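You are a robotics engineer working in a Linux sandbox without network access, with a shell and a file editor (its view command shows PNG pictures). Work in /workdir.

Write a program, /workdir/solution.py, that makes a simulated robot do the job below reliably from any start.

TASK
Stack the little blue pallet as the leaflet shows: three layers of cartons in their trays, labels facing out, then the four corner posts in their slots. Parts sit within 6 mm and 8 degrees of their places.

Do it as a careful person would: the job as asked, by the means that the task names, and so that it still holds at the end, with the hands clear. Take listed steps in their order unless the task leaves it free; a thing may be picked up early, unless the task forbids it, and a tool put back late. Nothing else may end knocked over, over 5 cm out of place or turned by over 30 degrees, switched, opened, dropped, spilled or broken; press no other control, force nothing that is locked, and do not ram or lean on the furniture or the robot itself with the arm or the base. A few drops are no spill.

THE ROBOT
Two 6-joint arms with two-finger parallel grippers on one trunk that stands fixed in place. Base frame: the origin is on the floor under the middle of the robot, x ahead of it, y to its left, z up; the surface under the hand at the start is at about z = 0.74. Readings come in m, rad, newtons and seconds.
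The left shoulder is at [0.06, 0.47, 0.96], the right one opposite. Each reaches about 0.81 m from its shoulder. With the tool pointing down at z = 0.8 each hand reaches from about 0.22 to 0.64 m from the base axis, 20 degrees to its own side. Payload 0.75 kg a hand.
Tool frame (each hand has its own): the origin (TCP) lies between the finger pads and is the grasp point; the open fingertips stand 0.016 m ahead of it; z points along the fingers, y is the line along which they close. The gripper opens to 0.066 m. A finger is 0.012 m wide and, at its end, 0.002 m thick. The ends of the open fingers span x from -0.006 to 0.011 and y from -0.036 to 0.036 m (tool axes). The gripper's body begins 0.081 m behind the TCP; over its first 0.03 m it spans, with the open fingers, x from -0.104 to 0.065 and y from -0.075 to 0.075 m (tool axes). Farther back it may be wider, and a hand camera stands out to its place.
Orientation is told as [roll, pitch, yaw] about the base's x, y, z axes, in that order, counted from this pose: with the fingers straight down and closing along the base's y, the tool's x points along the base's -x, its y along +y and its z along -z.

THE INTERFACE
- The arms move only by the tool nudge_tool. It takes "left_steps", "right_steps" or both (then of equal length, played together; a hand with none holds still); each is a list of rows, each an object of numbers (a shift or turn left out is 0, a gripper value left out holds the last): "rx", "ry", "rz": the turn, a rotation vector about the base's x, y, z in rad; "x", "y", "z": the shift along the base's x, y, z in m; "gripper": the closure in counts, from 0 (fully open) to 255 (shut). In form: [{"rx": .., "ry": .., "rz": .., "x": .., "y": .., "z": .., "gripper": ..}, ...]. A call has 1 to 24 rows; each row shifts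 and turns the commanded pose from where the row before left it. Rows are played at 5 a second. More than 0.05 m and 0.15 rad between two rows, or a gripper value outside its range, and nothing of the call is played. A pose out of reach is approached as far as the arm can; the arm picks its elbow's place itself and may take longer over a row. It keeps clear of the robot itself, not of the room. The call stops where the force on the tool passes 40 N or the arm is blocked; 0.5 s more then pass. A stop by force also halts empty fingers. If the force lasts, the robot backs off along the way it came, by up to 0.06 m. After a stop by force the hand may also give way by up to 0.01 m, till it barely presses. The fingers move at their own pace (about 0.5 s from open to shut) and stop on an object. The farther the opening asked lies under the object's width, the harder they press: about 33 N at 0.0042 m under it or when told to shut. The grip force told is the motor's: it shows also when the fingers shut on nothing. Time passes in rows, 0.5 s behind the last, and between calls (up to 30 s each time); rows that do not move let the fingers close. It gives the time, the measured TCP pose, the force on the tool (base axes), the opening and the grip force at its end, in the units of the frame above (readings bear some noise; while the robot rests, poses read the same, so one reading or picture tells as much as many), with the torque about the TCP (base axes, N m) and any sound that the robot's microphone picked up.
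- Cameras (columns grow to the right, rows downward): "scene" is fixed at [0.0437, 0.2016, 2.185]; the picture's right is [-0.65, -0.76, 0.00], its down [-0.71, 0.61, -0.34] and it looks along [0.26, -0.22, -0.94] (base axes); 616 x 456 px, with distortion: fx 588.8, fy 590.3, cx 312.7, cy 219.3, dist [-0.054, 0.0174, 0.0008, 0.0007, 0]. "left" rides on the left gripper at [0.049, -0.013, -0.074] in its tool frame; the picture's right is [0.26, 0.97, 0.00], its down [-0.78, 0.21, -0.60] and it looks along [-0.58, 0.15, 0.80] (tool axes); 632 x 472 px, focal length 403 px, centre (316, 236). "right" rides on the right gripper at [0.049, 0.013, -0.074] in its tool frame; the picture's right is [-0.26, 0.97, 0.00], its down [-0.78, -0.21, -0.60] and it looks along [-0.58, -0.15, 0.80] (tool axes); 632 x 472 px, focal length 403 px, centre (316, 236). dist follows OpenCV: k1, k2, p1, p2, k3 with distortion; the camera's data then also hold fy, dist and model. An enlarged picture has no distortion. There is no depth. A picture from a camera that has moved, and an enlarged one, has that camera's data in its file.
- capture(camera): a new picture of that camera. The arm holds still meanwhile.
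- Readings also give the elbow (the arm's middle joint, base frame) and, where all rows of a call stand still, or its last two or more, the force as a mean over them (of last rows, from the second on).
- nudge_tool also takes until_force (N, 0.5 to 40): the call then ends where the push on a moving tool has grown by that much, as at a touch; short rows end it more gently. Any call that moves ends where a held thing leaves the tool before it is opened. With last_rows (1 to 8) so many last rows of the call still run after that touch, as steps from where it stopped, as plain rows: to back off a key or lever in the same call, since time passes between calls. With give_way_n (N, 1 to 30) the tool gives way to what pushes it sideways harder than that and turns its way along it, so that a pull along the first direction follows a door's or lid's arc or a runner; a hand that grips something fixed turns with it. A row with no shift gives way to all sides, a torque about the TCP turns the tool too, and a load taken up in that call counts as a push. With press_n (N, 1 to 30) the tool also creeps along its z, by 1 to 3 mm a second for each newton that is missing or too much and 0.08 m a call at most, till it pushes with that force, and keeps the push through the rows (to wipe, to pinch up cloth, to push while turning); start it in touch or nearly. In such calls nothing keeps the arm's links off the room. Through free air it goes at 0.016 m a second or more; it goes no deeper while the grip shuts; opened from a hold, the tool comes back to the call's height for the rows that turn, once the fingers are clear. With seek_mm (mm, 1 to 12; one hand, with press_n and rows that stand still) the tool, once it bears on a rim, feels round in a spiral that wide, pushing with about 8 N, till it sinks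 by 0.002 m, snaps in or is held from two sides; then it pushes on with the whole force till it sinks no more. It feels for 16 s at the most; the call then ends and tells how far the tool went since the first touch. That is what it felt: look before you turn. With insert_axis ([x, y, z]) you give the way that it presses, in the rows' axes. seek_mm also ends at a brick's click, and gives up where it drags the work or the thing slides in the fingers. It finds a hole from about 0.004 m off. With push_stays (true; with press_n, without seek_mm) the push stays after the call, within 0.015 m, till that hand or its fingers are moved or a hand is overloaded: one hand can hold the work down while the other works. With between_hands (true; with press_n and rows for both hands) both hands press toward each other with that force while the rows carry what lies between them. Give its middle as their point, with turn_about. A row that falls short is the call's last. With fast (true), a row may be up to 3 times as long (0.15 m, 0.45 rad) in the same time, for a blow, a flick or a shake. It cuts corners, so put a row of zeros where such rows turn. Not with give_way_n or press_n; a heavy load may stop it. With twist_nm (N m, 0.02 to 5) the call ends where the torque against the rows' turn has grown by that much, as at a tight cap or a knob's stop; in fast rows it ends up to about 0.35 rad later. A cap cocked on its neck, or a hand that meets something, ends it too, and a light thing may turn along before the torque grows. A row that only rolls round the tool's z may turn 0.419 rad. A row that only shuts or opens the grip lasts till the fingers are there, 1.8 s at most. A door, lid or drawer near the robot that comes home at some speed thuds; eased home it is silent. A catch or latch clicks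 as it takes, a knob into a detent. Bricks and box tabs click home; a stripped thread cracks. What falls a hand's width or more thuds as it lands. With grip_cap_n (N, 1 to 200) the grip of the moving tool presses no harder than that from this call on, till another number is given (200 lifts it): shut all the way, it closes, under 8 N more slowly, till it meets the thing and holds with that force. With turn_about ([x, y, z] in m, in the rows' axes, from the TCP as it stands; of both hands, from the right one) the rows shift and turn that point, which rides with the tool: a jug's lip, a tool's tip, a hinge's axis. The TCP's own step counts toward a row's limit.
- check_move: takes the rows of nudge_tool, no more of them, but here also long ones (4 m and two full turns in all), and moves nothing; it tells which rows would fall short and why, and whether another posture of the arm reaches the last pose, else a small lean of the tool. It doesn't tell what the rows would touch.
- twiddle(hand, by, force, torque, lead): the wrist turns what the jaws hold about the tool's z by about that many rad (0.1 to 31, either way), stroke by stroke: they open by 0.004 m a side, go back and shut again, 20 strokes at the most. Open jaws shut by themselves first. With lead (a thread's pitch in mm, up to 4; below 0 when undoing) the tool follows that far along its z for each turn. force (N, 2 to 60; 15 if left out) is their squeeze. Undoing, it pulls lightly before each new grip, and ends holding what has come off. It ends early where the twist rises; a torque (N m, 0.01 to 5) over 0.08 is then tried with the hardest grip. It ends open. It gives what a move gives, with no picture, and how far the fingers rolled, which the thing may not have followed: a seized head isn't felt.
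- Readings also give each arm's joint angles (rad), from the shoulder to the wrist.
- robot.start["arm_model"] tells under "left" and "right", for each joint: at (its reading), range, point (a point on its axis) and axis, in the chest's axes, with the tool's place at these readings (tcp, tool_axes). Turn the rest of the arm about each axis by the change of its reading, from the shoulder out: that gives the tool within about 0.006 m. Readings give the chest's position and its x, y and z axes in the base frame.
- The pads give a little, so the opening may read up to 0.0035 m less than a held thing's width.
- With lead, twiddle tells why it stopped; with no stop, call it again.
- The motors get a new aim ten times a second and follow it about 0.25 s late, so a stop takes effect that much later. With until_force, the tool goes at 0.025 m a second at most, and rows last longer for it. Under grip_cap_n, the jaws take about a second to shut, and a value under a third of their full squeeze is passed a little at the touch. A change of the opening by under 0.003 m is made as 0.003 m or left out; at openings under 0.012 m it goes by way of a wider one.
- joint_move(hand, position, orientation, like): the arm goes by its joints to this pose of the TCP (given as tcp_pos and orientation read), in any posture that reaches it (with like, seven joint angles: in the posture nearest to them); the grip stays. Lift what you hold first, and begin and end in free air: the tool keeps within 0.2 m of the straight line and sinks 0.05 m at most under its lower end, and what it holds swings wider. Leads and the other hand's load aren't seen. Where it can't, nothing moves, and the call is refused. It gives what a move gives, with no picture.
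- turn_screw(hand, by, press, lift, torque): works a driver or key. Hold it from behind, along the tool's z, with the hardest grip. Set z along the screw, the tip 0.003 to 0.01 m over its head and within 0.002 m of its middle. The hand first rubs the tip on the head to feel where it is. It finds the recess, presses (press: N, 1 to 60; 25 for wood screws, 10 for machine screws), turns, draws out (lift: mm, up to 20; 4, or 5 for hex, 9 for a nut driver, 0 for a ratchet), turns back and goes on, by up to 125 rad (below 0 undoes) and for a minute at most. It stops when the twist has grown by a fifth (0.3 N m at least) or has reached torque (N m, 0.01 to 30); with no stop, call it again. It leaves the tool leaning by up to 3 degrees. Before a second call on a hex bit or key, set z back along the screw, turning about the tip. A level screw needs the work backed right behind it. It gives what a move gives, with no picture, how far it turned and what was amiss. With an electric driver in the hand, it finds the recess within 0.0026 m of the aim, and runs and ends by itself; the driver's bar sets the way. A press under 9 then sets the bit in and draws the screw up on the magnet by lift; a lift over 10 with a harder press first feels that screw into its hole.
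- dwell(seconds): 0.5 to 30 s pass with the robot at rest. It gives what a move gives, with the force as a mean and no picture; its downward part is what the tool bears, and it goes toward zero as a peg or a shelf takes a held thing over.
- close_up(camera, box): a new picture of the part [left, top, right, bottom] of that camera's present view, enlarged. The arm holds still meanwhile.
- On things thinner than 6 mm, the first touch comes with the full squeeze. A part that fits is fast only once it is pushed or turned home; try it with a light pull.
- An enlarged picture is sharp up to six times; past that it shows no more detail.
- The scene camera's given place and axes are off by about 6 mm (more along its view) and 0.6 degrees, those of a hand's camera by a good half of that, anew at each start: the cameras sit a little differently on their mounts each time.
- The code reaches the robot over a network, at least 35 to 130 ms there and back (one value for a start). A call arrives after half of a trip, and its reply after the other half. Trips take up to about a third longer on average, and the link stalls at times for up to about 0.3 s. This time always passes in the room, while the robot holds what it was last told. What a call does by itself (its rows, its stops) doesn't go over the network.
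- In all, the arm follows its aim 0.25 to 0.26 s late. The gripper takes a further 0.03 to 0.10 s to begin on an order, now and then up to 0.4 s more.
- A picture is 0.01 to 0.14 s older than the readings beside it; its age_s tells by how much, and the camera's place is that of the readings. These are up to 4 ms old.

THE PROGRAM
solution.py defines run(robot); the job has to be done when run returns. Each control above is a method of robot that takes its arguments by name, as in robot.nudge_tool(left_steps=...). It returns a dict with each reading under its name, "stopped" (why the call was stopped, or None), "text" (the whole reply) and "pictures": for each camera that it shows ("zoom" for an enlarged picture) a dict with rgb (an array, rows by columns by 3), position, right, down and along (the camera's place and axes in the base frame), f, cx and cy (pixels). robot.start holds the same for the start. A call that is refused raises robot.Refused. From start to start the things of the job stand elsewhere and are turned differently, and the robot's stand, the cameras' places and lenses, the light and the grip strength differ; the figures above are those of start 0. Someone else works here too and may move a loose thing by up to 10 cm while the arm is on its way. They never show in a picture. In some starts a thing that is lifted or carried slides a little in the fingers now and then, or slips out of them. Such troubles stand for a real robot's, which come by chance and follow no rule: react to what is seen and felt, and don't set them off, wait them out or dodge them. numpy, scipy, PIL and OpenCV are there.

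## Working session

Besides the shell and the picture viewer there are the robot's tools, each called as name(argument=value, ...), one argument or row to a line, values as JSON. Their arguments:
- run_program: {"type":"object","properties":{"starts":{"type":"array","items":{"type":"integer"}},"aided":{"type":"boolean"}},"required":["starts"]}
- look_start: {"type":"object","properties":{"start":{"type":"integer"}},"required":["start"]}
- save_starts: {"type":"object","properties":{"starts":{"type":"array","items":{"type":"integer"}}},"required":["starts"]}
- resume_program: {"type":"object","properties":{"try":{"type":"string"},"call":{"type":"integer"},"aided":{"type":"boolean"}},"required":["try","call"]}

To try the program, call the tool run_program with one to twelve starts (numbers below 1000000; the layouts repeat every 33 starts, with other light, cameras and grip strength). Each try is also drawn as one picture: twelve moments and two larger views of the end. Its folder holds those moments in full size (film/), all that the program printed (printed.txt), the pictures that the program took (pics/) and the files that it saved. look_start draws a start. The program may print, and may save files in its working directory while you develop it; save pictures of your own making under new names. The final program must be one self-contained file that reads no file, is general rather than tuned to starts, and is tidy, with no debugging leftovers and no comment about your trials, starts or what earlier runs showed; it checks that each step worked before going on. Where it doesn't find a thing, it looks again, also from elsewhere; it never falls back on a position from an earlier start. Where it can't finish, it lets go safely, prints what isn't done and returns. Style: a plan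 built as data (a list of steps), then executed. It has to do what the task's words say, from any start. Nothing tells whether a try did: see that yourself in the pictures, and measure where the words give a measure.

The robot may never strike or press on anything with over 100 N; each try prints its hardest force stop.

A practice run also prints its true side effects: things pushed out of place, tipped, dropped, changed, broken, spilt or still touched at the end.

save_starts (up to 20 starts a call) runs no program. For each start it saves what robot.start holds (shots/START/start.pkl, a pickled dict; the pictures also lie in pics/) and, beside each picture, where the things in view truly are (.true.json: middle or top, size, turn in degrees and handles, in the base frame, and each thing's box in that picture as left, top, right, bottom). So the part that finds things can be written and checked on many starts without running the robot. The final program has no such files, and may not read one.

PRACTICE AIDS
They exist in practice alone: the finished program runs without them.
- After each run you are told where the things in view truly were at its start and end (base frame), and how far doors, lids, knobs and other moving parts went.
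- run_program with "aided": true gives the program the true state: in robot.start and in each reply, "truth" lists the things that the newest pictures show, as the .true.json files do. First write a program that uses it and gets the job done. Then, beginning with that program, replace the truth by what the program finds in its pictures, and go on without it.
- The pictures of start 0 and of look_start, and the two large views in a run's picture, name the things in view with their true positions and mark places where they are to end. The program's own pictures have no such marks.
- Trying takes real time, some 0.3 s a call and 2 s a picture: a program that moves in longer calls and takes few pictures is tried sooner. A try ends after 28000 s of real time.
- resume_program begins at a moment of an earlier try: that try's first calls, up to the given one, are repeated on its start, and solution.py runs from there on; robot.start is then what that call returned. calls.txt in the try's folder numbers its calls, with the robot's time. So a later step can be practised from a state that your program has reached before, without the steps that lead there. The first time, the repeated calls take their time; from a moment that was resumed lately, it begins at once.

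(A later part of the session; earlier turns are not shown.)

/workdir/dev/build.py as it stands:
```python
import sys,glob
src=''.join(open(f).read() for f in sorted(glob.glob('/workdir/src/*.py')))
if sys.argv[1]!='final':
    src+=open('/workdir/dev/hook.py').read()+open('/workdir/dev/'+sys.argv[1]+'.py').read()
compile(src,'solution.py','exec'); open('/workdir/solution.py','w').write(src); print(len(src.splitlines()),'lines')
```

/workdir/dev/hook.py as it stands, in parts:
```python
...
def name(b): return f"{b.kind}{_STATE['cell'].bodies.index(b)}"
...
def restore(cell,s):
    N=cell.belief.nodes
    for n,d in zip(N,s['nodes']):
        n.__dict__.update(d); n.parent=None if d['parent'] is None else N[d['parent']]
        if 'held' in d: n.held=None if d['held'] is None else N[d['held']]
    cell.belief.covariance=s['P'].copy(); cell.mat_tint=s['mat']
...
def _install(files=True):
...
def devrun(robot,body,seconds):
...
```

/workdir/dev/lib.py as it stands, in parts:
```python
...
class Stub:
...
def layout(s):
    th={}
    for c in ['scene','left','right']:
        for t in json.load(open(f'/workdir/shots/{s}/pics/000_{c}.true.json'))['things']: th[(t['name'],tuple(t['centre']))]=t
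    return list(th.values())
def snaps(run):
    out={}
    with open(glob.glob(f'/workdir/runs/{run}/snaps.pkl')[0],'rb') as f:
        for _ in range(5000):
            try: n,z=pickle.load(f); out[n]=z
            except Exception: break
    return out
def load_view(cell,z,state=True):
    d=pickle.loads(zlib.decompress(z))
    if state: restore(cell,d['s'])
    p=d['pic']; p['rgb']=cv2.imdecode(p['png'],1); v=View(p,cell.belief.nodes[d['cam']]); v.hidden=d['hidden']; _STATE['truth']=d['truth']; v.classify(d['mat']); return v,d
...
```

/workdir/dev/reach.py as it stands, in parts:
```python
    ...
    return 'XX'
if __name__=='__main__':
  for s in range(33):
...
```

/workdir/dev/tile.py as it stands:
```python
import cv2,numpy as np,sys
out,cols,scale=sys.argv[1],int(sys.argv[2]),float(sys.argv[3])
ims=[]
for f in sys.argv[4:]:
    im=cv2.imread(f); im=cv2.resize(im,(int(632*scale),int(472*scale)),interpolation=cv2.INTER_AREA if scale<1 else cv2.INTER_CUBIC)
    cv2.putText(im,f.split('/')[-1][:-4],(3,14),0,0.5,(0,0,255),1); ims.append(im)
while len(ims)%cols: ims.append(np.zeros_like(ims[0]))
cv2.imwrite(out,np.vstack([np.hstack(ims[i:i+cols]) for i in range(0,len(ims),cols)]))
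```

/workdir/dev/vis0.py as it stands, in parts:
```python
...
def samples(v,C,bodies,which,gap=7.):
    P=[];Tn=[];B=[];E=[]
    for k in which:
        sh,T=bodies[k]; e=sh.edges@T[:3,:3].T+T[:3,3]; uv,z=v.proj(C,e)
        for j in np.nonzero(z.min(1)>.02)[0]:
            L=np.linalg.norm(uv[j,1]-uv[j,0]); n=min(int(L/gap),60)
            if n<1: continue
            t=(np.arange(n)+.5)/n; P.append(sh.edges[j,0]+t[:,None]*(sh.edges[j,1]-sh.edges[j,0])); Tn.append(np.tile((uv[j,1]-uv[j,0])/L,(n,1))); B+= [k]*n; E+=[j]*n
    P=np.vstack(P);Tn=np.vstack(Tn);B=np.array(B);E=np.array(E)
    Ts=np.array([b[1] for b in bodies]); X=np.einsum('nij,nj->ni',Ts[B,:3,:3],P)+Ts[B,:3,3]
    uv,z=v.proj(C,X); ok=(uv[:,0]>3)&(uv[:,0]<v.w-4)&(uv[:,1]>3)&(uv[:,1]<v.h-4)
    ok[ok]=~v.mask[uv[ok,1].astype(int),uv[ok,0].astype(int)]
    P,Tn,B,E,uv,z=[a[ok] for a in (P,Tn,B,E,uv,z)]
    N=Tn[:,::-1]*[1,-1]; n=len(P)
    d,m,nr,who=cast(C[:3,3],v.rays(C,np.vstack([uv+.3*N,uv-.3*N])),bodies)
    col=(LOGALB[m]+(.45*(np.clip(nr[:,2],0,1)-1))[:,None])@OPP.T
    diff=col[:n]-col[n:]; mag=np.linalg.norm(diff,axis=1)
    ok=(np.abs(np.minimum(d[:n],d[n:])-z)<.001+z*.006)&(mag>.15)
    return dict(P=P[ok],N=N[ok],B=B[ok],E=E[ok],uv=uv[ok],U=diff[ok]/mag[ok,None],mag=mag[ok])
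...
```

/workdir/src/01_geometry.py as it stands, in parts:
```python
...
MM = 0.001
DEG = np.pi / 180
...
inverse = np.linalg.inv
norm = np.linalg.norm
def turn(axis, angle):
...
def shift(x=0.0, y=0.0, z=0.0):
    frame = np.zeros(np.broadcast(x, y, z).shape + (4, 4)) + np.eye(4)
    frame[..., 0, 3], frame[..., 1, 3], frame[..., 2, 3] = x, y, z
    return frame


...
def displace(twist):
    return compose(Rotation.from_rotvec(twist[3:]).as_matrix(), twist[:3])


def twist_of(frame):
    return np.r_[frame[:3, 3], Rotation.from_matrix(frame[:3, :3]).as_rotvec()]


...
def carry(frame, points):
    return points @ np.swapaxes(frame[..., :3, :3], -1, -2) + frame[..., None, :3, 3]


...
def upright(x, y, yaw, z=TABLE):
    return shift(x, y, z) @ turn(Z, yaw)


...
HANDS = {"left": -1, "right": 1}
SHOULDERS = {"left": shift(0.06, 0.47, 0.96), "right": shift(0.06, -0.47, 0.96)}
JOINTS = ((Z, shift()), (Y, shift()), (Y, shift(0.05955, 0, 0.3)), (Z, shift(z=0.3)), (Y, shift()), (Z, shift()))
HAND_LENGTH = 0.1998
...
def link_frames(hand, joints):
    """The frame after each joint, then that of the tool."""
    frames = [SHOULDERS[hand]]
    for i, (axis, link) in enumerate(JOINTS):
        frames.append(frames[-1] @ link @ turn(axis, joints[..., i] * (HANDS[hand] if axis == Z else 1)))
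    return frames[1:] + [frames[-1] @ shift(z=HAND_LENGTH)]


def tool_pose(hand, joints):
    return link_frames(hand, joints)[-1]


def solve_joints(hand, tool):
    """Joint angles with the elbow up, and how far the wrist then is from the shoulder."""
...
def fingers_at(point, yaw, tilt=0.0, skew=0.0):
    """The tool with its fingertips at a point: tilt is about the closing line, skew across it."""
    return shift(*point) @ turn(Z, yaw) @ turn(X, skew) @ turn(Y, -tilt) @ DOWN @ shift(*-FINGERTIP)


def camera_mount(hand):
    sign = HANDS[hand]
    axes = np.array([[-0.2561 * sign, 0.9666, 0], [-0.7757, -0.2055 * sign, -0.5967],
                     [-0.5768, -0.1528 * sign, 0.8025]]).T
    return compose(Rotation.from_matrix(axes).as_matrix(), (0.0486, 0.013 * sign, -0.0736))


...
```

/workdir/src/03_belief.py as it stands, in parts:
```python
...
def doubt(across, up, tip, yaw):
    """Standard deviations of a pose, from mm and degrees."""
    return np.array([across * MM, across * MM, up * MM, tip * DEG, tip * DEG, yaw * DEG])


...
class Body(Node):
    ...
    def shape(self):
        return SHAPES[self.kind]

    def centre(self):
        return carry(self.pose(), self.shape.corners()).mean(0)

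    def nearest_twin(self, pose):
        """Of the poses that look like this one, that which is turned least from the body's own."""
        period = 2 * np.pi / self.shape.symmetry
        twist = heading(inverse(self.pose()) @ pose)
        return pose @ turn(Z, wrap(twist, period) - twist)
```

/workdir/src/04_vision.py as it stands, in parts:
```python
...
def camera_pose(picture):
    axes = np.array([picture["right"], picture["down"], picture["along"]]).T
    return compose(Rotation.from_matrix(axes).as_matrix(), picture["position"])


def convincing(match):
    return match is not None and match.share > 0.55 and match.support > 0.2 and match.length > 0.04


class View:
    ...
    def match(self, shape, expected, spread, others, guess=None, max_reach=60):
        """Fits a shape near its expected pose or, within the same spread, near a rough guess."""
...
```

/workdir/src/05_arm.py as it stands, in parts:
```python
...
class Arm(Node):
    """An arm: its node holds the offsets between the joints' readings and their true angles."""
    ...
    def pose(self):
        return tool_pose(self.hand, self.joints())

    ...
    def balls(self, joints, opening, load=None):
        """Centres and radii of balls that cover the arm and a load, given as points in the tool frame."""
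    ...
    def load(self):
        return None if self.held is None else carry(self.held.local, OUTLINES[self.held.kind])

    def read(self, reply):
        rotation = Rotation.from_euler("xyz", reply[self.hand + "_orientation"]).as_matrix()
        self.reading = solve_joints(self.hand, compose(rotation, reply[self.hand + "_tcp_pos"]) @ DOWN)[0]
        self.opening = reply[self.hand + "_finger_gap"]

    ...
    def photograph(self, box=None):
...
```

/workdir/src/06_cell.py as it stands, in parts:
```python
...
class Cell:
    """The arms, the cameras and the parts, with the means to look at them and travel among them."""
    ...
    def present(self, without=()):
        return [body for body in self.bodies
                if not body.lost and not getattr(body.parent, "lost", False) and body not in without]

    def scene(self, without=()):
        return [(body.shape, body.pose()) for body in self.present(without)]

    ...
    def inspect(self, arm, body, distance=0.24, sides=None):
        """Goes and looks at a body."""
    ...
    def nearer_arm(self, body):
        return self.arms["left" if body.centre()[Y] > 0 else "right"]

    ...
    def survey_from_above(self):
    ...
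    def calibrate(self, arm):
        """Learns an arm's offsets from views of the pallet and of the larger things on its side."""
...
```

View /workdir/runs/012_start7/v015.jpg

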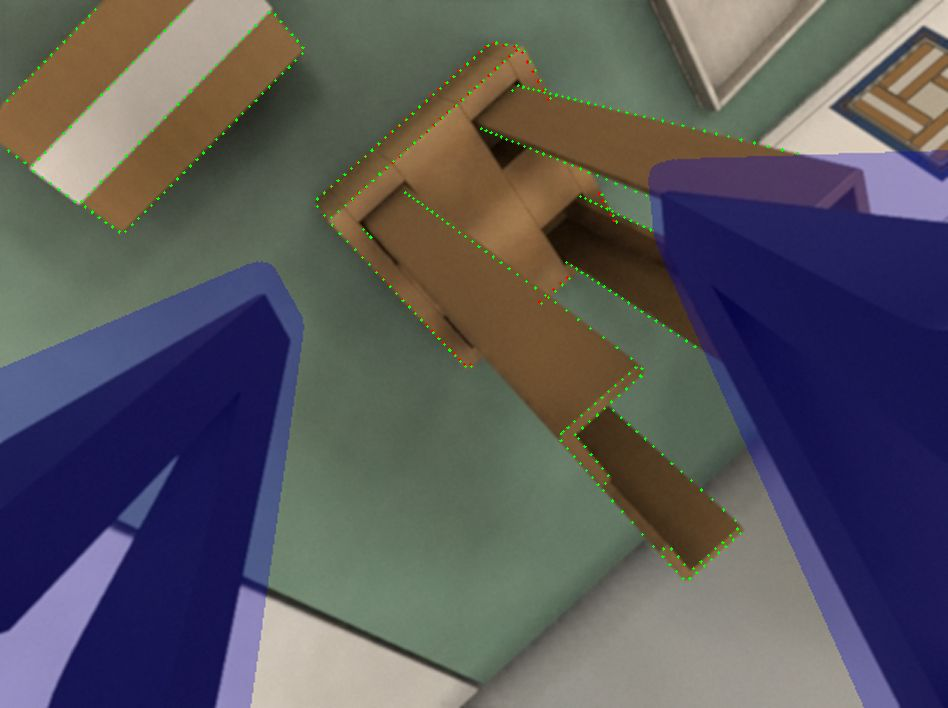

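```bash
cd /workdir && cat > dev/ba1.py <<'EOF'
exec(open('/workdir/dev/lib.py').read())
from scipy.optimize import least_squares
_install(False)
import builtins
S=snaps(sys.argv[1]); start=int(sys.argv[2]); cell=Cell(Stub(start))
L=layout(start%33)
_p=print
log=lambda *a:None
obs={2:[],5:[],6:[]}
ns=sorted(S)
for n in ns[:-1]:
    # state after the view = state at the next view, with this view's readings
    nxt=pickle.loads(zlib.decompress(S[n+1]))['s']
    v,d=load_view(cell,S[n])
    rd={h:(a.reading.copy(),a.opening) for h,a in cell.arms.items()}
    restore(cell,nxt)
    for h,a in cell.arms.items(): a.reading,a.opening=rd[h]
    for b in cell.present():
        if b.kind in('post','rack','leaflet'): continue
        m=v.match(b.shape,b.pose(),np.diag(doubt(1.5,1.5,.5,.5)**2),cell.scene([b]),None,20)
        if convincing(m) and m.support>.5:
            t=min(L,key=lambda t:norm(b.centre()-t['centre']))
            T=b.nearest_twin(upright(t['centre'][0],t['centre'][1],t['yaw']*DEG))
            info=inverse(np.eye(6)+m.information@np.diag(doubt(.12,.15,.12,.08)**2))@m.information
            w,V=np.linalg.eigh((info+info.T)/2)
            obs[d['cam']].append((n,name(b),rd['left' if d['cam']==2 else 'right'][0],inverse(v.camera.pose())@m.pose,T,(V*np.sqrt(np.maximum(w,0))).T))
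for cam,hand in((2,'left'),(5,'right'),(6,None)):
    O=obs[cam]
    def campose(x,q): return tool_pose(hand,q+x[:6])@camera_mount(hand)@displace(x[6:12]) if hand else camera_pose(cell.scene_picture)@displace(x[6:12])
    def res(x): return np.concatenate([W@twist_of(inverse(T)@campose(x,q)@seen) for n,b,q,seen,T,W in O]+[x[:6]/(2.2*DEG),x[6:12]/doubt(4,4,.4,.4)/(1 if hand else 2)])
    r=least_squares(res,np.zeros(12),loss='soft_l1',x_scale=.01)
    _p(hand,'off',r.x[:6]/DEG,'mount',r.x[6:]/doubt(1,1,1,1))
    for n in sorted({o[0] for o in O}):
        E=np.array([np.r_[(campose(r.x,q)@seen)[:3,3]-T[:3,3],0]/MM+[0,0,0,np.sum((W@twist_of(inverse(T)@campose(r.x,q)@seen))**2)] for k,b,q,seen,T,W in O if k==n])
        q=[o[2] for o in O if o[0]==n][0]
        _p(' ',n,len(E),'mean',E.mean(0),'sd',E.std(0)[:3],'q',np.round(q/DEG) if hand else '')
EOF
OMP_NUM_THREADS=1 timeout 500 python dev/ba1.py 012_start7 7; tail -3 runs/012_start7/log.txt | cut -c1-260
```

```text
left off [-0.23  0.01 -0.24  0.22  0.25 -0.44] mount [ 1.79  1.95  5.73 -0.16  0.01  0.01]
  5 6 mean [ 0.03 -0.04 -0.18 11.11] sd [0.37 0.39 0.75] q [35. 42. 41. 30. 89. 53.]
  6 7 mean [ 0.13 -0.09  0.43 23.34] sd [0.5  0.67 0.62] q [ 59.  46.  46. -13.  66. 123.]
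  7 3 mean [-0.15 -0.27 -0.83 14.59] sd [0.43 0.59 0.33] q [15. 24. 87. 27. 64.  5.]
  8 3 mean [-0.98  1.21 -1.95 78.25] sd [0.37 0.22 0.49] q [  0.  50.  36.  17.  84. 120.]
  9 7 mean [ 0.19  0.05 -0.17 21.9 ] sd [0.53 0.77 0.78] q [ 59.  48.  45. -13.  66. 123.]
  10 7 mean [-0.39  0.22 -0.84 30.43] sd [0.34 0.61 0.45] q [ 66.  49.  52. -11.  95. 147.]
  11 7 mean [-0.75  0.22 -1.09 10.38] sd [0.71 0.59 0.19] q [ 20.  48.  55.  18.  93. 139.]
  12 8 mean [-1.09 -0.04 -0.31 23.93] sd [0.74 0.74 0.36] q [ 27.  46.  59.  24.  82. 162.]
right off [ 0.65 -0.61  1.45 -0.14 -2.84  3.43] mount [ 2.29 -4.94 -2.73 -0.56  0.25  0.25]
  13 8 mean [ 0.37  2.17 -2.95 36.05] sd [0.41 0.67 0.5 ] q [ 41.  42.  36.  -0. 102. -39.]
  14 6 mean [  0.5   -0.09  -0.09 100.75] sd [1.66 1.13 0.95] q [ 63.  50.  45. -40.  84. -96.]
  15 2 mean [  0.58   6.31  -3.13 883.79] sd [0.63 0.01 1.6 ] q [-6. 25. 85. 26. 68.  2.]
  16 6 mean [  0.56   3.36  -0.82 105.99] sd [0.56 0.39 0.69] q [ 20.  52.  32.  -1.  98. -82.]
  17 6 mean [  0.96  -0.3    0.91 147.22] sd [1.27 1.11 2.08] q [  66.   46.   56.  -47.   71. -132.]
  18 12 mean [-0.23  3.51 -0.48 73.63] sd [0.94 0.5  1.5 ] q [ -21.   39.   76.    5.   98. -119.]
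  19 2 mean [  4.83  -3.82   2.3  904.35] sd [0.52 0.05 1.61] q [  37.   51.   52.   -7.  109. -141.]
None off [0. 0. 0. 0. 0. 0.] mount [ -2.71  -4.75 -16.53  -0.19   0.18   0.02]
  1 16 mean [ 0.35 -0.13 -1.33  1.77] sd [0.38 0.61 0.97] q 
  2 15 mean [ 0.92  0.36 -2.7   3.38] sd [0.27 0.82 0.78] q 
  3 8 mean [ 0.91 -0.54 -2.94  3.8 ] sd [0.27 0.62 0.68] q 
  4 10 mean [ 0.89  0.98 -3.5   3.38] sd [0.28 0.47 0.68] q 
  94.7 c44 post21     [ 660.98 -425.74  832.85] -89.8 
  94.7 c44 left off [-0.84 -0.08  0.22  0.25 -0.06 -0.42] +- [0.05 0.08 0.12 0.06 0.09 0.4 ] mount [ 2.23  2.57  4.49 -0.2  -0.05  0.02] +- [0.43 0.39 0.32 0.06 0.24 0.31] lag [-0.04 -0.09  0.31  0.02  0.16  0.11  0.04 -0.22 -0.06  0.14  0.18 -0.09]
  94.7 c44 right off [ 0.35  0.06 -0.14  0.57 -2.25  2.53] +- [0.05 0.08 0.1  0.06 0.08 0.4 ] mount [ 1.17 -1.89 -0.57  0.26 -0.07  0.09] +- [0.42 0.26 0.3  0.06 0.24 0.32] lag [-0.02 -0.07  0.23 -0.14 -0.05  0.06 -0.04 -0.12  0.15 -0.08  0.1  -0.  ]
```

```bash
cd /workdir && cat > dev/x2.py <<'EOF'
def body(robot):
    cell=Cell(robot); cell.survey_from_above()
    rng=np.random.default_rng(1)
    for arm in cell.arms.values():
        cell.calibrate(arm)
        B=[b for b in cell.present() if b.kind in('tray','pallet','brown','yellow') and (cell.nearer_arm(b) is arm or b is cell.pallet)]
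        B+=[b for b in B if b.kind in('tray','pallet')]*2
        for k in range(26):
            b=B[rng.integers(len(B))]; a=rng.uniform(0,7); r=rng.uniform(0,.7)
            cell.inspect(arm,b,rng.uniform(.17,.3),[(r*np.cos(a),r*np.sin(a),np.sqrt(1-r*r))])
            log('Q',_STATE['pics'],arm.hand,np.array(_STATE['last'][arm.hand+'_joint angles']).round(4).tolist(),arm.reading.round(4).tolist())
    arm.photograph()
    _STATE['truth']=robot.start['truth']
_rd=Arm.read
def _r(s,reply): _STATE['last']=reply; _rd(s,reply)
Arm.read=_r
def run(robot): devrun(robot,body,900)
EOF
python dev/build.py x2
```

```text
1200 lines
```

run_program(
  starts=[7,12],
  aided=true,
)

```text
start 7: the program ran to its end; ended at 238 s after 135 calls; force stops 0; side effects: none; picture: runs/013_start7/film.png
truly, at the start (base frame, m): model pallet middle [0.51, -0.022, 0.755], turned -99.0 degrees; layer tray middle [0.571, 0.208, 0.747], turned -88.0 degrees; small carton middle [0.502, -0.46, 0.76], turned 92.0 degrees; small carton middle [0.342, 0.004, 0.76], turned -53.0 degrees; small carton middle [0.466, 0.41, 0.76], turned -80.0 degrees; small carton middle [0.37, 0.398, 0.76], turned 98.0 degrees; layer tray middle [0.595, -0.209, 0.747], turned -86.0 degrees; small carton middle [0.46, -0.315, 0.76], turned 49.0 degrees; small carton middle [0.386, -0.527, 0.76], turned -151.0 degrees; small carton middle [0.352, -0.384, 0.76], turned 135.0 degrees; small carton middle [0.356, -0.249, 0.76], turned -74.0 degrees; layer tray middle [0.65, 0.408, 0.747], turned 23.0 degrees; small carton middle [0.43, 0.246, 0.76], turned -101.0 degrees; small carton middle [0.337, 0.218, 0.76], turned 43.0 degrees; small carton middle [0.42, 0.137, 0.76], turned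 -90.0 degrees; small carton middle [0.304, 0.112, 0.76], turned -3.0 degrees
truly, at the end (base frame, m): model pallet middle [0.51, -0.022, 0.755], turned -99.0 degrees; layer tray middle [0.571, 0.208, 0.747], turned -88.0 degrees; small carton middle [0.502, -0.46, 0.76], turned 92.0 degrees; small carton middle [0.342, 0.004, 0.76], turned -53.0 degrees; small carton middle [0.466, 0.41, 0.76], turned -80.0 degrees; small carton middle [0.37, 0.398, 0.76], turned 98.0 degrees; layer tray middle [0.595, -0.209, 0.747], turned -86.0 degrees; small carton middle [0.46, -0.315, 0.76], turned 49.0 degrees; small carton middle [0.386, -0.527, 0.76], turned -151.0 degrees; small carton middle [0.352, -0.384, 0.76], turned 135.0 degrees; small carton middle [0.356, -0.249, 0.76], turned -74.0 degrees; layer tray middle [0.65, 0.408, 0.747], turned 23.0 degrees; small carton middle [0.43, 0.246, 0.76], turned -101.0 degrees; small carton middle [0.337, 0.218, 0.76], turned 43.0 degrees; small carton middle [0.42, 0.137, 0.76], turned -90.0 degrees; small carton middle [0.304, 0.112, 0.76], turned -3.0 degrees
real 223 s, cpu 24 s, 67 pictures

start 12: the program ran to its end; ended at 233 s after 134 calls; force stops 0; side effects: none; picture: runs/013_start12/film.png
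truly, at the start (base frame, m): model pallet middle [0.577, -0.054, 0.755], turned 96.0 degrees; layer tray middle [0.644, 0.159, 0.747], turned 1.0 degrees; small carton middle [0.481, -0.579, 0.76], turned 36.0 degrees; small carton middle [0.38, -0.14, 0.76], turned 47.0 degrees; small carton middle [0.453, 0.419, 0.76], turned -6.0 degrees; small carton middle [0.388, 0.326, 0.76], turned 101.0 degrees; layer tray middle [0.587, -0.259, 0.747], turned -77.0 degrees; small carton middle [0.471, -0.472, 0.76], turned -101.0 degrees; small carton middle [0.377, -0.462, 0.76], turned 10.0 degrees; small carton middle [0.443, -0.351, 0.76], turned -86.0 degrees; small carton middle [0.359, -0.276, 0.76], turned -90.0 degrees; layer tray middle [0.736, 0.367, 0.747], turned 18.0 degrees; small carton middle [0.471, 0.148, 0.76], turned 28.0 degrees; small carton middle [0.336, 0.213, 0.76], turned 118.0 degrees; small carton middle [0.421, -0.031, 0.76], turned 16.0 degrees; small carton middle [0.363, 0.079, 0.76], turned 131.0 degrees
truly, at the end (base frame, m): model pallet middle [0.577, -0.054, 0.755], turned 96.0 degrees; layer tray middle [0.644, 0.159, 0.747], turned 1.0 degrees; small carton middle [0.481, -0.579, 0.76], turned 36.0 degrees; small carton middle [0.38, -0.14, 0.76], turned 47.0 degrees; small carton middle [0.453, 0.419, 0.76], turned -6.0 degrees; small carton middle [0.388, 0.326, 0.76], turned 101.0 degrees; layer tray middle [0.587, -0.259, 0.747], turned -77.0 degrees; small carton middle [0.471, -0.472, 0.76], turned -101.0 degrees; small carton middle [0.377, -0.462, 0.76], turned 10.0 degrees; small carton middle [0.443, -0.351, 0.76], turned -86.0 degrees; small carton middle [0.359, -0.276, 0.76], turned -90.0 degrees; layer tray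 middle [0.736, 0.367, 0.747], turned 18.0 degrees; small carton middle [0.471, 0.148, 0.76], turned 28.0 degrees; small carton middle [0.336, 0.213, 0.76], turned 118.0 degrees; small carton middle [0.421, -0.031, 0.76], turned 16.0 degrees; small carton middle [0.363, 0.079, 0.76], turned 131.0 degrees
real 213 s, cpu 23 s, 67 pictures
```

```bash
cd /workdir && cat > dev/ba2.py <<'EOF'
exec(open('/workdir/dev/lib.py').read())
_install(False)
S=snaps(sys.argv[1]); start=int(sys.argv[2]); cell=Cell(Stub(start))
L=layout(start%33)
log=lambda *a:None
obs=[]
ns=sorted(S)
for n in ns[:-1]:
    nxt=pickle.loads(zlib.decompress(S[n+1]))['s']
    v,d=load_view(cell,S[n])
    if d['cam']==6: continue
    rd={h:(a.reading.copy(),a.opening) for h,a in cell.arms.items()}
    restore(cell,nxt)
    for h,a in cell.arms.items(): a.reading,a.opening=rd[h]
    hand='left' if d['cam']==2 else 'right'
    for b in cell.present():
        if b.kind in('post','rack','leaflet'): continue
        m=v.match(b.shape,b.pose(),np.diag(doubt(2,2,.5,.5)**2),cell.scene([b]),None,25)
        if convincing(m) and m.support>.5:
            t=min(L,key=lambda t:norm(b.centre()-t['centre']))
            T=b.nearest_twin(upright(t['centre'][0],t['centre'][1],t['yaw']*DEG))
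            info=inverse(np.eye(6)+m.information@np.diag(doubt(.12,.15,.12,.08)**2))@m.information
            w,V=np.linalg.eigh((info+info.T)/2)
            obs.append(dict(n=n,hand=hand,b=name(b),q=rd[hand][0],seen=inverse(v.camera.pose())@m.pose,T=T,W=(V*np.sqrt(np.maximum(w,0))).T,pic=camera_pose(d['pic'])))
pickle.dump(obs,open(f'tmp/obs_{sys.argv[1]}.pkl','wb')); print(len(obs)); print(L[0])
EOF
export OMP_NUM_THREADS=1; (timeout 500 python dev/ba2.py 013_start7 7 &  timeout 500 python dev/ba2.py 013_start12 12; wait); grep ' Q ' runs/013_start7/log.txt | sed -n '1p;10p;30p;40p'
```

```text
258
{'name': 'model pallet', 'centre': [0.577, -0.054, 0.755], 'size': [0.168, 0.168, 0.03], 'yaw': 96.0, 'tilt': 0, 'foot_top_z': [0.74, 0.77], 'box': [352, 170, 515, 314]}
265
{'name': 'model pallet', 'centre': [0.51, -0.022, 0.755], 'size': [0.168, 0.168, 0.03], 'yaw': -99.0, 'tilt': 0, 'foot_top_z': [0.74, 0.77], 'box': [393, 68, 572, 237]}
  42.6 c20 Q 10 left [0.042, -0.216, 0.0, 2.157, 0.253, 0.927, 2.372] [0.0425, -0.2162, 2.1572, 0.2521, 0.9265, 2.3729]
  72.7 c38 Q 19 left [0.297, 0.555, 0.0, 1.391, -0.269, 0.826, 2.194] [0.2959, 0.5541, 1.3934, -0.2703, 0.8246, 2.1948]
 164.9 c90 Q 44 right [0.517, 0.251, 0.0, 1.656, -0.014, 1.265, -2.665] [0.516, 0.2513, 1.655, -0.015, 1.2651, -2.6637]
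 197.8 c110 Q 54 right [0.497, 0.7, 0.0, 1.105, -0.208, 1.077, -2.611] [0.4964, 0.6997, 1.1055, -0.2083, 1.077, -2.6114]
```

```bash
cd /workdir && cat > dev/ba3.py <<'EOF'
exec(open('/workdir/dev/lib.py').read())
from scipy.optimize import least_squares
def tw(F): return np.concatenate([F[...,:3,3],Rotation.from_matrix(F[...,:3,:3]).as_rotvec()],-1)
def disp(t):
    F=np.zeros(t.shape[:-1]+(4,4))+np.eye(4); F[...,:3,3]=t[...,:3]; F[...,:3,:3]=Rotation.from_rotvec(t[...,3:]).as_matrix(); return F
def torques(hand,q):
    fr=link_frames(hand,q); pts=[(1,(fr[1]@shift(0.03,0,.2))[...,:3,3],.8),(2,(fr[2]@shift(z=.15))[...,:3,3],.75),(3,fr[3][...,:3,3],.1),(5,(fr[5]@shift(-.01,0,.1))[...,:3,3],.65)]
    out=np.zeros(q.shape)
    for j,(ax,_) in enumerate(JOINTS):
        a=fr[j][...,:3,ax]*(HANDS[hand] if ax==Z else 1)
        for k,p,m in pts:
            if k>=j: out[...,j]+=(np.cross(p-fr[j][...,:3,3],[0,0,-9.81*m])*a).sum(-1)
    return out
def free_views(O):
    """bundle: camera pose per view, body x,y,yaw"""
    names=sorted({o['b'] for o in O}); ns=sorted({o['n'] for o in O})
    bi=np.array([names.index(o['b']) for o in O]); vi=np.array([ns.index(o['n']) for o in O])
    T0=np.array([[o['T'] for o in O if o['b']==b][0] for b in names]); C0=np.array([[o['pic'] for o in O if o['n']==n][0] for n in ns])
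    seen=np.array([o['seen'] for o in O]); W=np.array([o['W'] for o in O]); nb=len(names)
    # twins
    Tt=np.array([inverse(T0[i])@o['T'] for i,o in zip(bi,O)])
    def un(x):
        b=x[:3*nb].reshape(-1,3); return T0@upright(b[:,0],b[:,1],b[:,2],0),C0@disp(x[3*nb:].reshape(-1,6)),b
    def res(x):
        T,C,b=un(x); return np.r_[np.einsum('nij,nj->ni',W,tw(inverse(T[bi]@Tt)@C[vi]@seen)).ravel(),(b/[.3*MM,.3*MM,.3*DEG]).ravel()]
    r=least_squares(res,np.zeros(3*nb+6*len(ns)),x_scale=.01,max_nfev=12)
    T,C,b=un(r.x); P=inverse(r.jac.T@r.jac)
    print('free views chi2/dof',2*r.cost/(len(r.fun)-len(r.x)))
    return [dict(n=n,hand=[o['hand'] for o in O if o['n']==n][0],q=[o['q'] for o in O if o['n']==n][0],C=C[k],P=P[3*nb+6*k:3*nb+6*k+6,3*nb+6*k:3*nb+6*k+6],cnt=int((vi==k).sum())) for k,n in enumerate(ns)]
if __name__=='__main__':
    V=free_views(pickle.load(open(f'tmp/obs_{sys.argv[1]}.pkl','rb'))); pickle.dump(V,open(f'tmp/views_{sys.argv[1]}.pkl','wb'))
EOF
cat > dev/ba4.py <<'EOF'
__name__='x'
exec(open('/workdir/dev/ba3.py').read())
def chain(hand,q,dh):
    F=SHOULDERS[hand]
    for i,(axis,link) in enumerate(JOINTS):
        F=F@link@displace(dh[i])@turn(axis,q[...,i]*(HANDS[hand] if axis==Z else 1))
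    return F@shift(z=HAND_LENGTH)
def fit(V,hand,terms,show=False):
    V=[v for v in V if v['hand']==hand]; q=np.array([v['q'] for v in V]); C=np.array([v['C'] for v in V]); tau=torques(hand,q)
    W=np.array([np.linalg.cholesky(inverse(v['P']+np.diag(doubt(.1,.1,.02,.02)**2))).T for v in V])
    dirn=np.sign(np.diff(np.vstack([q[:1],q]),axis=0))
    basis=dict(gain=q-q.mean(0),flex=tau,sign=np.tanh(tau/.02),dirn=dirn,s1=np.sin(q),c1=np.cos(q),s2=np.sin(2*q),c2=np.cos(2*q))
    J=[t for t in terms if t in basis]; nJ=len(J)
    def model(x):
        qq=q+x[:6]+sum(basis[t]*x[12+6*k:18+6*k] for k,t in enumerate(J))
        dh=np.zeros((6,6)); e=x[12+6*nJ:]
        if 'base' in terms: dh[0]=e[:6]
        if 'dh' in terms: dh=e.reshape(6,6)
        if 'len' in terms: dh[:,:3]=e.reshape(6,3)
        return chain(hand,qq,dh)@camera_mount(hand)@displace(x[6:12])
    ne=6*('base' in terms)+36*('dh' in terms)+18*('len' in terms)
    sig=np.r_[np.full(6,2.2*DEG),doubt(4,4,.4,.4),np.full(6*nJ,1*DEG),np.full(ne,.01)]
    def res(x): return np.r_[np.einsum('nij,nj->ni',W,tw(inverse(C)@model(x))).ravel(),x/sig]
    r=least_squares(res,np.zeros(len(sig)),x_scale=.01)
    M=model(r.x); E=carry(M,np.array([[0,0,.2]]))[:,0]-carry(C,np.array([[0,0,.2]]))[:,0]
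    print(hand,terms,'chi2/dof %.1f'%(2*r.cost/(6*len(V)-len(sig))),'rms',np.sqrt((E**2).mean(0))/MM)
    if show:
        print('   off',r.x[:6]/DEG,'mount',r.x[6:12]/doubt(1,1,1,1))
        for k,t in enumerate(J): print('  ',t,r.x[12+6*k:18+6*k]/DEG)
        if ne: print((r.x[12+6*nJ:]/MM).reshape(-1,3).tolist() if 0 else (r.x[12+6*nJ:]/MM).reshape(-1,6))
    return r,V,E
for run in sys.argv[1].split(','):
    V=pickle.load(open(f'tmp/views_{run}.pkl','rb'))
    for hand in HANDS:
        for t in sys.argv[2:]: fit(V,hand,t.rstrip('!').split('+'),t.endswith('!'))
EOF
export OMP_NUM_THREADS=1; (timeout 500 python dev/ba3.py 013_start7 &  timeout 500 python dev/ba3.py 013_start12; wait); timeout 500 python dev/ba4.py 013_start7,013_start12 none gain flex sign dirn s1+c1 base len dh
```

```text
free views chi2/dof 0.25794670090331284
free views chi2/dof 0.280198273795766
left ['none'] chi2/dof 5.6 rms [0.38 0.5  0.8 ]
left ['gain'] chi2/dof 4.7 rms [0.36 0.39 0.79]
left ['flex'] chi2/dof 5.0 rms [0.36 0.46 0.8 ]
left ['sign'] chi2/dof 4.9 rms [0.38 0.46 0.79]
left ['dirn'] chi2/dof 5.0 rms [0.37 0.49 0.79]
left ['s1', 'c1'] chi2/dof 4.6 rms [0.36 0.37 0.79]
left ['base'] chi2/dof 1.7 rms [0.31 0.32 0.29]
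left ['len'] chi2/dof 3.8 rms [0.35 0.24 0.73]
left ['dh'] chi2/dof 1.4 rms [0.27 0.24 0.24]
right ['none'] chi2/dof 36.2 rms [1.39 2.25 0.78]
right ['gain'] chi2/dof 25.2 rms [1.15 1.62 0.91]
right ['flex'] chi2/dof 33.7 rms [1.36 2.18 0.91]
right ['sign'] chi2/dof 36.3 rms [1.39 2.26 0.81]
right ['dirn'] chi2/dof 35.4 rms [1.34 2.19 0.8 ]
right ['s1', 'c1'] chi2/dof 23.2 rms [1.11 1.46 0.99]
right ['base'] chi2/dof 1.2 rms [0.25 0.23 0.36]
right ['len'] chi2/dof 1.7 rms [0.32 0.24 0.43]
right ['dh'] chi2/dof 1.1 rms [0.22 0.23 0.28]
left ['none'] chi2/dof 13.9 rms [0.95 0.91 1.62]
left ['gain'] chi2/dof 11.7 rms [0.72 0.79 1.61]
left ['flex'] chi2/dof 13.1 rms [0.92 0.9  1.59]
left ['sign'] chi2/dof 13.9 rms [0.95 0.89 1.62]
left ['dirn'] chi2/dof 13.1 rms [0.91 0.88 1.62]
left ['s1', 'c1'] chi2/dof 11.8 rms [0.73 0.8  1.59]
left ['base'] chi2/dof 1.3 rms [0.21 0.2  0.34]
left ['len'] chi2/dof 7.8 rms [0.38 0.35 1.46]
left ['dh'] chi2/dof 1.2 rms [0.2  0.19 0.29]
right ['none'] chi2/dof 12.8 rms [0.8  1.29 0.54]
right ['gain'] chi2/dof 5.5 rms [0.45 0.55 0.39]
right ['flex'] chi2/dof 11.2 rms [0.69 1.25 0.42]
right ['sign'] chi2/dof 12.7 rms [0.8  1.29 0.55]
right ['dirn'] chi2/dof 10.6 rms [0.73 1.11 0.52]
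right ['s1', 'c1'] chi2/dof 5.4 rms [0.41 0.53 0.39]
right ['base'] chi2/dof 1.3 rms [0.2  0.28 0.39]
right ['len'] chi2/dof 1.0 rms [0.13 0.17 0.36]
right ['dh'] chi2/dof 0.9 rms [0.11 0.17 0.34]
```

```bash
cd /workdir && export OMP_NUM_THREADS=1; timeout 500 python dev/ba4.py 013_start7,013_start12 'base!' base+flex base+sign base+dirn base+gain; python - <<'EOF'
import pickle
for s in (0,7,12):
    d=pickle.load(open(f'/workdir/shots/{s}/start.pkl','rb'))
    print(s,d['chest position'],d['chest axes'],[ (j['point']) for j in d['arm_model']['right']['joints'][:2]] if 'joints' in d['arm_model']['right'] else list(d['arm_model']['right'])[:3])
EOF
```

```text
left ['base'] chi2/dof 1.7 rms [0.31 0.32 0.29]
   off [-0.14  0.12  0.27  0.33 -0.11 -0.4 ] mount [ 1.13  3.02  4.87 -0.06  0.06  0.05]
[[ 0.7   0.1   0.81  1.62 -5.9   0.16]]
left ['base', 'flex'] chi2/dof 1.7 rms [0.29 0.31 0.29]
left ['base', 'sign'] chi2/dof 1.7 rms [0.3  0.32 0.29]
left ['base', 'dirn'] chi2/dof 1.7 rms [0.29 0.31 0.3 ]
left ['base', 'gain'] chi2/dof 1.4 rms [0.28 0.27 0.25]
right ['base'] chi2/dof 1.2 rms [0.25 0.23 0.36]
   off [-0.32 -0.25 -0.16  0.54 -2.23  2.52] mount [ 1.34 -2.19 -0.01  0.21 -0.11  0.01]
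[[-8.65  0.35  0.34  0.19  4.96 -0.38]]
right ['base', 'flex'] chi2/dof 1.1 rms [0.23 0.2  0.34]
right ['base', 'sign'] chi2/dof 1.2 rms [0.26 0.23 0.35]
right ['base', 'dirn'] chi2/dof 1.2 rms [0.24 0.22 0.36]
right ['base', 'gain'] chi2/dof 1.1 rms [0.22 0.22 0.33]
left ['base'] chi2/dof 1.3 rms [0.21 0.2  0.34]
   off [ 1.88  0.1  -0.1  -6.46  0.17  1.33] mount [-0.03 -1.42 -2.01  0.21  0.2   0.09]
[[-0.11 -4.76 -1.05  7.88 -4.24 -2.23]]
left ['base', 'flex'] chi2/dof 1.2 rms [0.2  0.2  0.29]
left ['base', 'sign'] chi2/dof 1.3 rms [0.21 0.2  0.34]
left ['base', 'dirn'] chi2/dof 1.2 rms [0.22 0.2  0.34]
left ['base', 'gain'] chi2/dof 1.1 rms [0.2  0.22 0.3 ]
right ['base'] chi2/dof 1.3 rms [0.2  0.28 0.39]
   off [-0.38 -0.34 -0.06  1.21 -1.03 -3.78] mount [-0.38 -0.36 -0.91 -0.21  0.08 -0.09]
[[-4.12 -0.98 -0.15 -0.35  3.94 -0.45]]
right ['base', 'flex'] chi2/dof 1.2 rms [0.16 0.26 0.4 ]
right ['base', 'sign'] chi2/dof 1.3 rms [0.2  0.29 0.38]
right ['base', 'dirn'] chi2/dof 1.3 rms [0.2  0.29 0.37]
right ['base', 'gain'] chi2/dof 0.9 rms [0.12 0.18 0.35]
0 [0.0001, -0.0, 0.96] [[1.0, 0.0, 0.0], [0.0, 1.0, 0.0], [0.0, 0.0, 1.0]] ['at', 'range', 'point']
7 [-0.0001, -0.0, 0.96] [[1.0, 0.0004, 0.0], [-0.0004, 1.0, 0.0], [0.0, 0.0, 1.0]] ['at', 'range', 'point']
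12 [-0.0, -0.0001, 0.9602] [[1.0, 0.0, 0.0], [0.0, 1.0, 0.0], [0.0, 0.0, 1.0]] ['at', 'range', 'point']
```

```bash
cd /workdir && cat > dev/occ.py <<'EOF'
exec(open('/workdir/dev/lib.py').read())
cands={'out':lambda h:solve_joints(h, fingers_at((0.27, -0.64 * HANDS[h], 1.06), -0.6 * HANDS[h]))[0],
 'side':lambda h:np.array([-1.45,-.3,1.9,0,1.5,0]),
 'in':lambda h:np.array([1.1,-.3,1.9,0,1.5,0]),
 'mid':lambda h:np.array([0.3,-.3,1.9,0,1.5,0])}
for k,f in cands.items(): print(k,f('right'),tool_pose('right',f('right'))[:3,3])
racks=pickle.load(open('tmp/racks.pkl','rb'))
for s in range(33):
    cell=Cell(Stub(s)); L=layout(s); P=np.array([t['centre'] for t in L]); eye=cell.overhead.pose()[:3,3]
    out=[]
    for h,a in cell.arms.items():
        o=[]
        for k,f in cands.items():
            c,r=a.balls(f(h),.066); d=(P-eye)/norm(P-eye,axis=1)[:,None]
            dist=norm(np.cross(c[None]-eye,d[:,None]),axis=-1)-r
            o.append(int((dist.min(1)<.04).sum()))
        out.append(o)
    print(s,eye,out,cell.scene_picture['f'])
EOF
OMP_NUM_THREADS=1 python dev/occ.py; python - <<'EOF'
import pickle
d=pickle.load(open('/workdir/shots/0/start.pkl','rb'))
print(d['arm_model']['right']['range'] if isinstance(d['arm_model']['right'],dict) else '')
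print(str(pickle.load(open('/workdir/tmp/racks.pkl','rb')))[:400])
EOF
```

```text
out [-0.68 -0.27  1.81  0.    1.61 -0.08] [ 0.27 -0.64  1.08]
side [-1.45 -0.3   1.9   0.    1.5   0.  ] [ 0.09 -0.74  1.06]
in [ 1.1 -0.3  1.9  0.   1.5  0. ] [ 0.19 -0.22  1.06]
mid [ 0.3 -0.3  1.9  0.   1.5  0. ] [ 0.32 -0.39  1.06]
0 [0.04 0.2  2.19] [[0, 0, 1, 2], [0, 0, 1, 1]] 588.8
1 [ 0.22 -0.12  1.93] [[0, 0, 1, 0], [0, 0, 1, 4]] 439.9
2 [-0.25 -0.79  1.76] [[0, 0, 0, 0], [9, 10, 12, 7]] 588.8
3 [0.06 0.2  2.23] [[0, 0, 2, 4], [0, 0, 1, 0]] 588.8
4 [0.03 0.11 2.27] [[0, 0, 2, 3], [0, 0, 2, 1]] 588.8
5 [0.25 0.14 1.94] [[0, 0, 0, 2], [0, 0, 0, 1]] 417.4
6 [0.19 0.12 1.94] [[0, 0, 0, 2], [0, 0, 1, 0]] 470.6
7 [ 0.14 -0.09  1.9 ] [[0, 0, 2, 0], [0, 0, 2, 3]] 436.7
8 [0.12 0.06 1.9 ] [[0, 0, 2, 3], [0, 0, 2, 1]] 480.0
9 [ 0.26 -0.18  1.92] [[0, 0, 0, 0], [0, 0, 0, 2]] 492.6
10 [0.09 0.06 1.87] [[0, 0, 4, 2], [0, 0, 2, 1]] 472.1
11 [-0.12 -0.08  2.27] [[0, 0, 4, 1], [0, 0, 2, 1]] 588.8
12 [ 0.25 -0.13  1.94] [[0, 0, 0, 0], [0, 0, 0, 3]] 469.6
13 [0.26 0.31 1.88] [[0, 0, 0, 4], [0, 0, 0, 0]] 389.4
14 [ 0.16 -0.27  1.88] [[0, 0, 1, 0], [0, 0, 2, 2]] 481.4
15 [ 0.27 -0.01  1.92] [[0, 0, 0, 2], [0, 0, 0, 1]] 453.3
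16 [ 0.08 -0.36  2.19] [[0, 0, 1, 0], [0, 0, 1, 3]] 588.8
17 [-0.05  0.17  2.21] [[0, 0, 5, 3], [0, 0, 3, 0]] 588.8
18 [ 0.12 -0.47  1.78] [[0, 0, 2, 0], [0, 0, 4, 3]] 483.9
19 [ 0.05 -0.45  2.2 ] [[0, 0, 0, 0], [0, 0, 1, 4]] 588.8
20 [-0.14 -0.9   2.34] [[0, 0, 2, 0], [2, 1, 5, 3]] 588.8
21 [ 0.1  -0.02  2.26] [[0, 0, 1, 3], [0, 0, 1, 2]] 588.8
22 [0.24 0.1  1.87] [[0, 0, 1, 0], [0, 0, 1, 2]] 358.3
23 [0.05 0.47 2.21] [[1, 0, 3, 4], [0, 0, 1, 0]] 509.3
24 [0.09 0.1  2.2 ] [[0, 0, 3, 1], [0, 0, 1, 2]] 588.8
25 [0.19 0.07 1.92] [[0, 0, 2, 2], [0, 0, 1, 1]] 502.5
26 [ 0.19 -0.03  1.96] [[0, 0, 1, 2], [0, 0, 1, 1]] 513.0
27 [0.01 0.35 2.2 ] [[0, 0, 3, 4], [0, 0, 2, 1]] 573.3
28 [ 0.12 -0.23  1.91] [[0, 0, 1, 0], [0, 0, 0, 3]] 469.1
29 [ 0.19 -0.13  1.96] [[0, 0, 1, 0], [0, 0, 1, 2]] 415.6
30 [-0.25 -0.73  1.85] [[0, 0, 1, 0], [4, 4, 8, 3]] 588.8
31 [ 0.22 -0.03  1.94] [[0, 0, 1, 3], [0, 0, 1, 1]] 455.4
32 [0.15 0.17 2.26] [[0, 0, 1, 4], [0, 0, 0, 0]] 560.7
[[-3.05433, 3.05433], [-1.81514, 1.22173], [0.0, 0.0], [0.03491, 3.10669], [-3.05433, 3.05433], [-1.8326, 2.19911], [-3.05433, 3.05433]]
{0: {'rack': array([[ 1.        ,  0.        ,  0.        ,  0.62851817],
       [ 0.        ,  1.        ,  0.        , -0.50730881],
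       [ 0.        ,  0.        ,  1.        ,  0.74000268],
       [ 0.        ,  0.        ,  0.        ,  1.        ]]), 'leaflet': array([[ 9.96506855e-01, -8.35102468e-02, -3.56646525e-04,
         7.57751814e-01],
       [ 8.35103837e-02,  9.96506832e-01,  3.
```

View /workdir/runs/013_start7/v017.jpg

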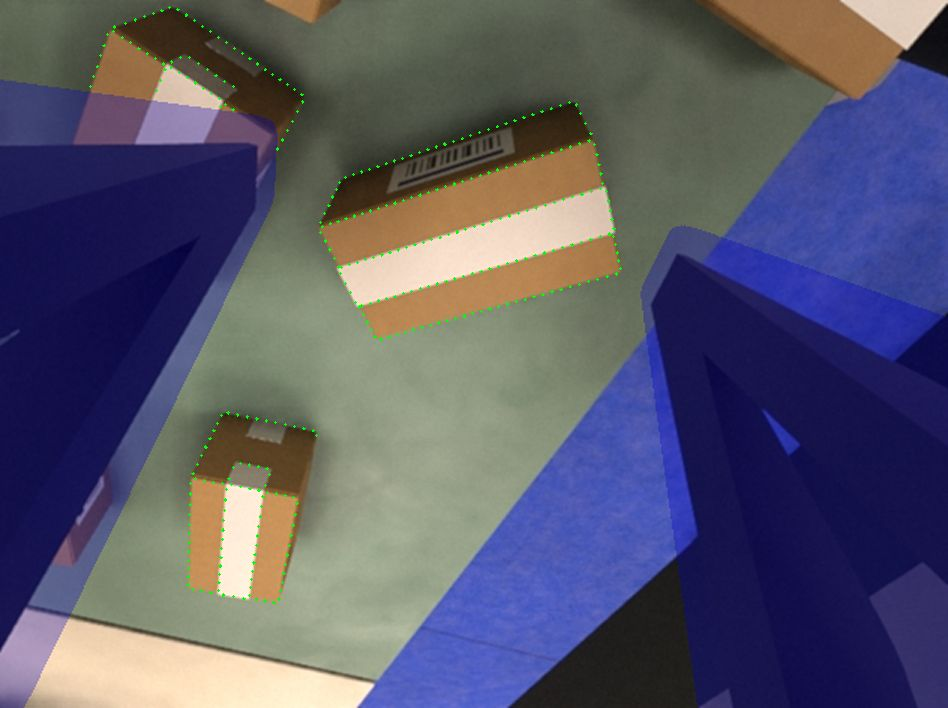

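```bash
cd /workdir && python - <<'EOF'
import re
s=open('dev/occ.py').read()
s=s.replace("""'side':lambda h:np.array([-1.45,-.3,1.9,0,1.5,0]),
 'in':lambda h:np.array([1.1,-.3,1.9,0,1.5,0]),
 'mid':lambda h:np.array([0.3,-.3,1.9,0,1.5,0])}""","""'fold':lambda h:np.array([-.7,-1.1,2.6,0,1.2,0]),
 'fold2':lambda h:np.array([0.3,-1.1,2.6,0,1.2,0]),
 'fold3':lambda h:np.array([.7,-1.2,2.65,0,1.2,0]),
 'low':lambda h:np.array([-1.0,0.4,1.5,0,0.3,0]),
 'fwd':lambda h:np.array([0,0.5,1.3,0,0.3,0])}""").replace("for s in range(33)","for s in (2,20,23,30)")
open('dev/occ.py','w').write(s)
EOF
OMP_NUM_THREADS=1 python dev/occ.py; python dev/tile.py tmp/t.png 2 1 shots/2/pics/000_scene.png shots/30/pics/000_scene.png
```

```text
out [-0.68 -0.27  1.81  0.    1.61 -0.08] [ 0.27 -0.64  1.08]
fold [-0.7 -1.1  2.6  0.   1.2  0. ] [ 0.17 -0.56  0.99]
fold2 [ 0.3 -1.1  2.6  0.   1.2  0. ] [ 0.2  -0.43  0.99]
fold3 [ 0.7  -1.2   2.65  0.    1.2   0.  ] [ 0.16 -0.38  0.98]
low [-1.   0.4  1.5  0.   0.3  0. ] [ 0.39 -0.99  1.  ]
fwd [0.  0.5 1.3 0.  0.3 0. ] [ 0.72 -0.47  1.03]
2 [-0.25 -0.79  1.76] [[0, 0, 0, 0, 0, 0], [9, 6, 6, 6, 5, 7]] 588.8
20 [-0.14 -0.9   2.34] [[0, 0, 0, 0, 0, 0], [2, 1, 1, 1, 1, 2]] 588.8
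23 [0.05 0.47 2.21] [[1, 1, 0, 1, 0, 2], [0, 0, 0, 0, 0, 0]] 509.3
30 [-0.25 -0.73  1.85] [[0, 0, 0, 0, 0, 0], [4, 2, 3, 2, 1, 4]] 588.8
```

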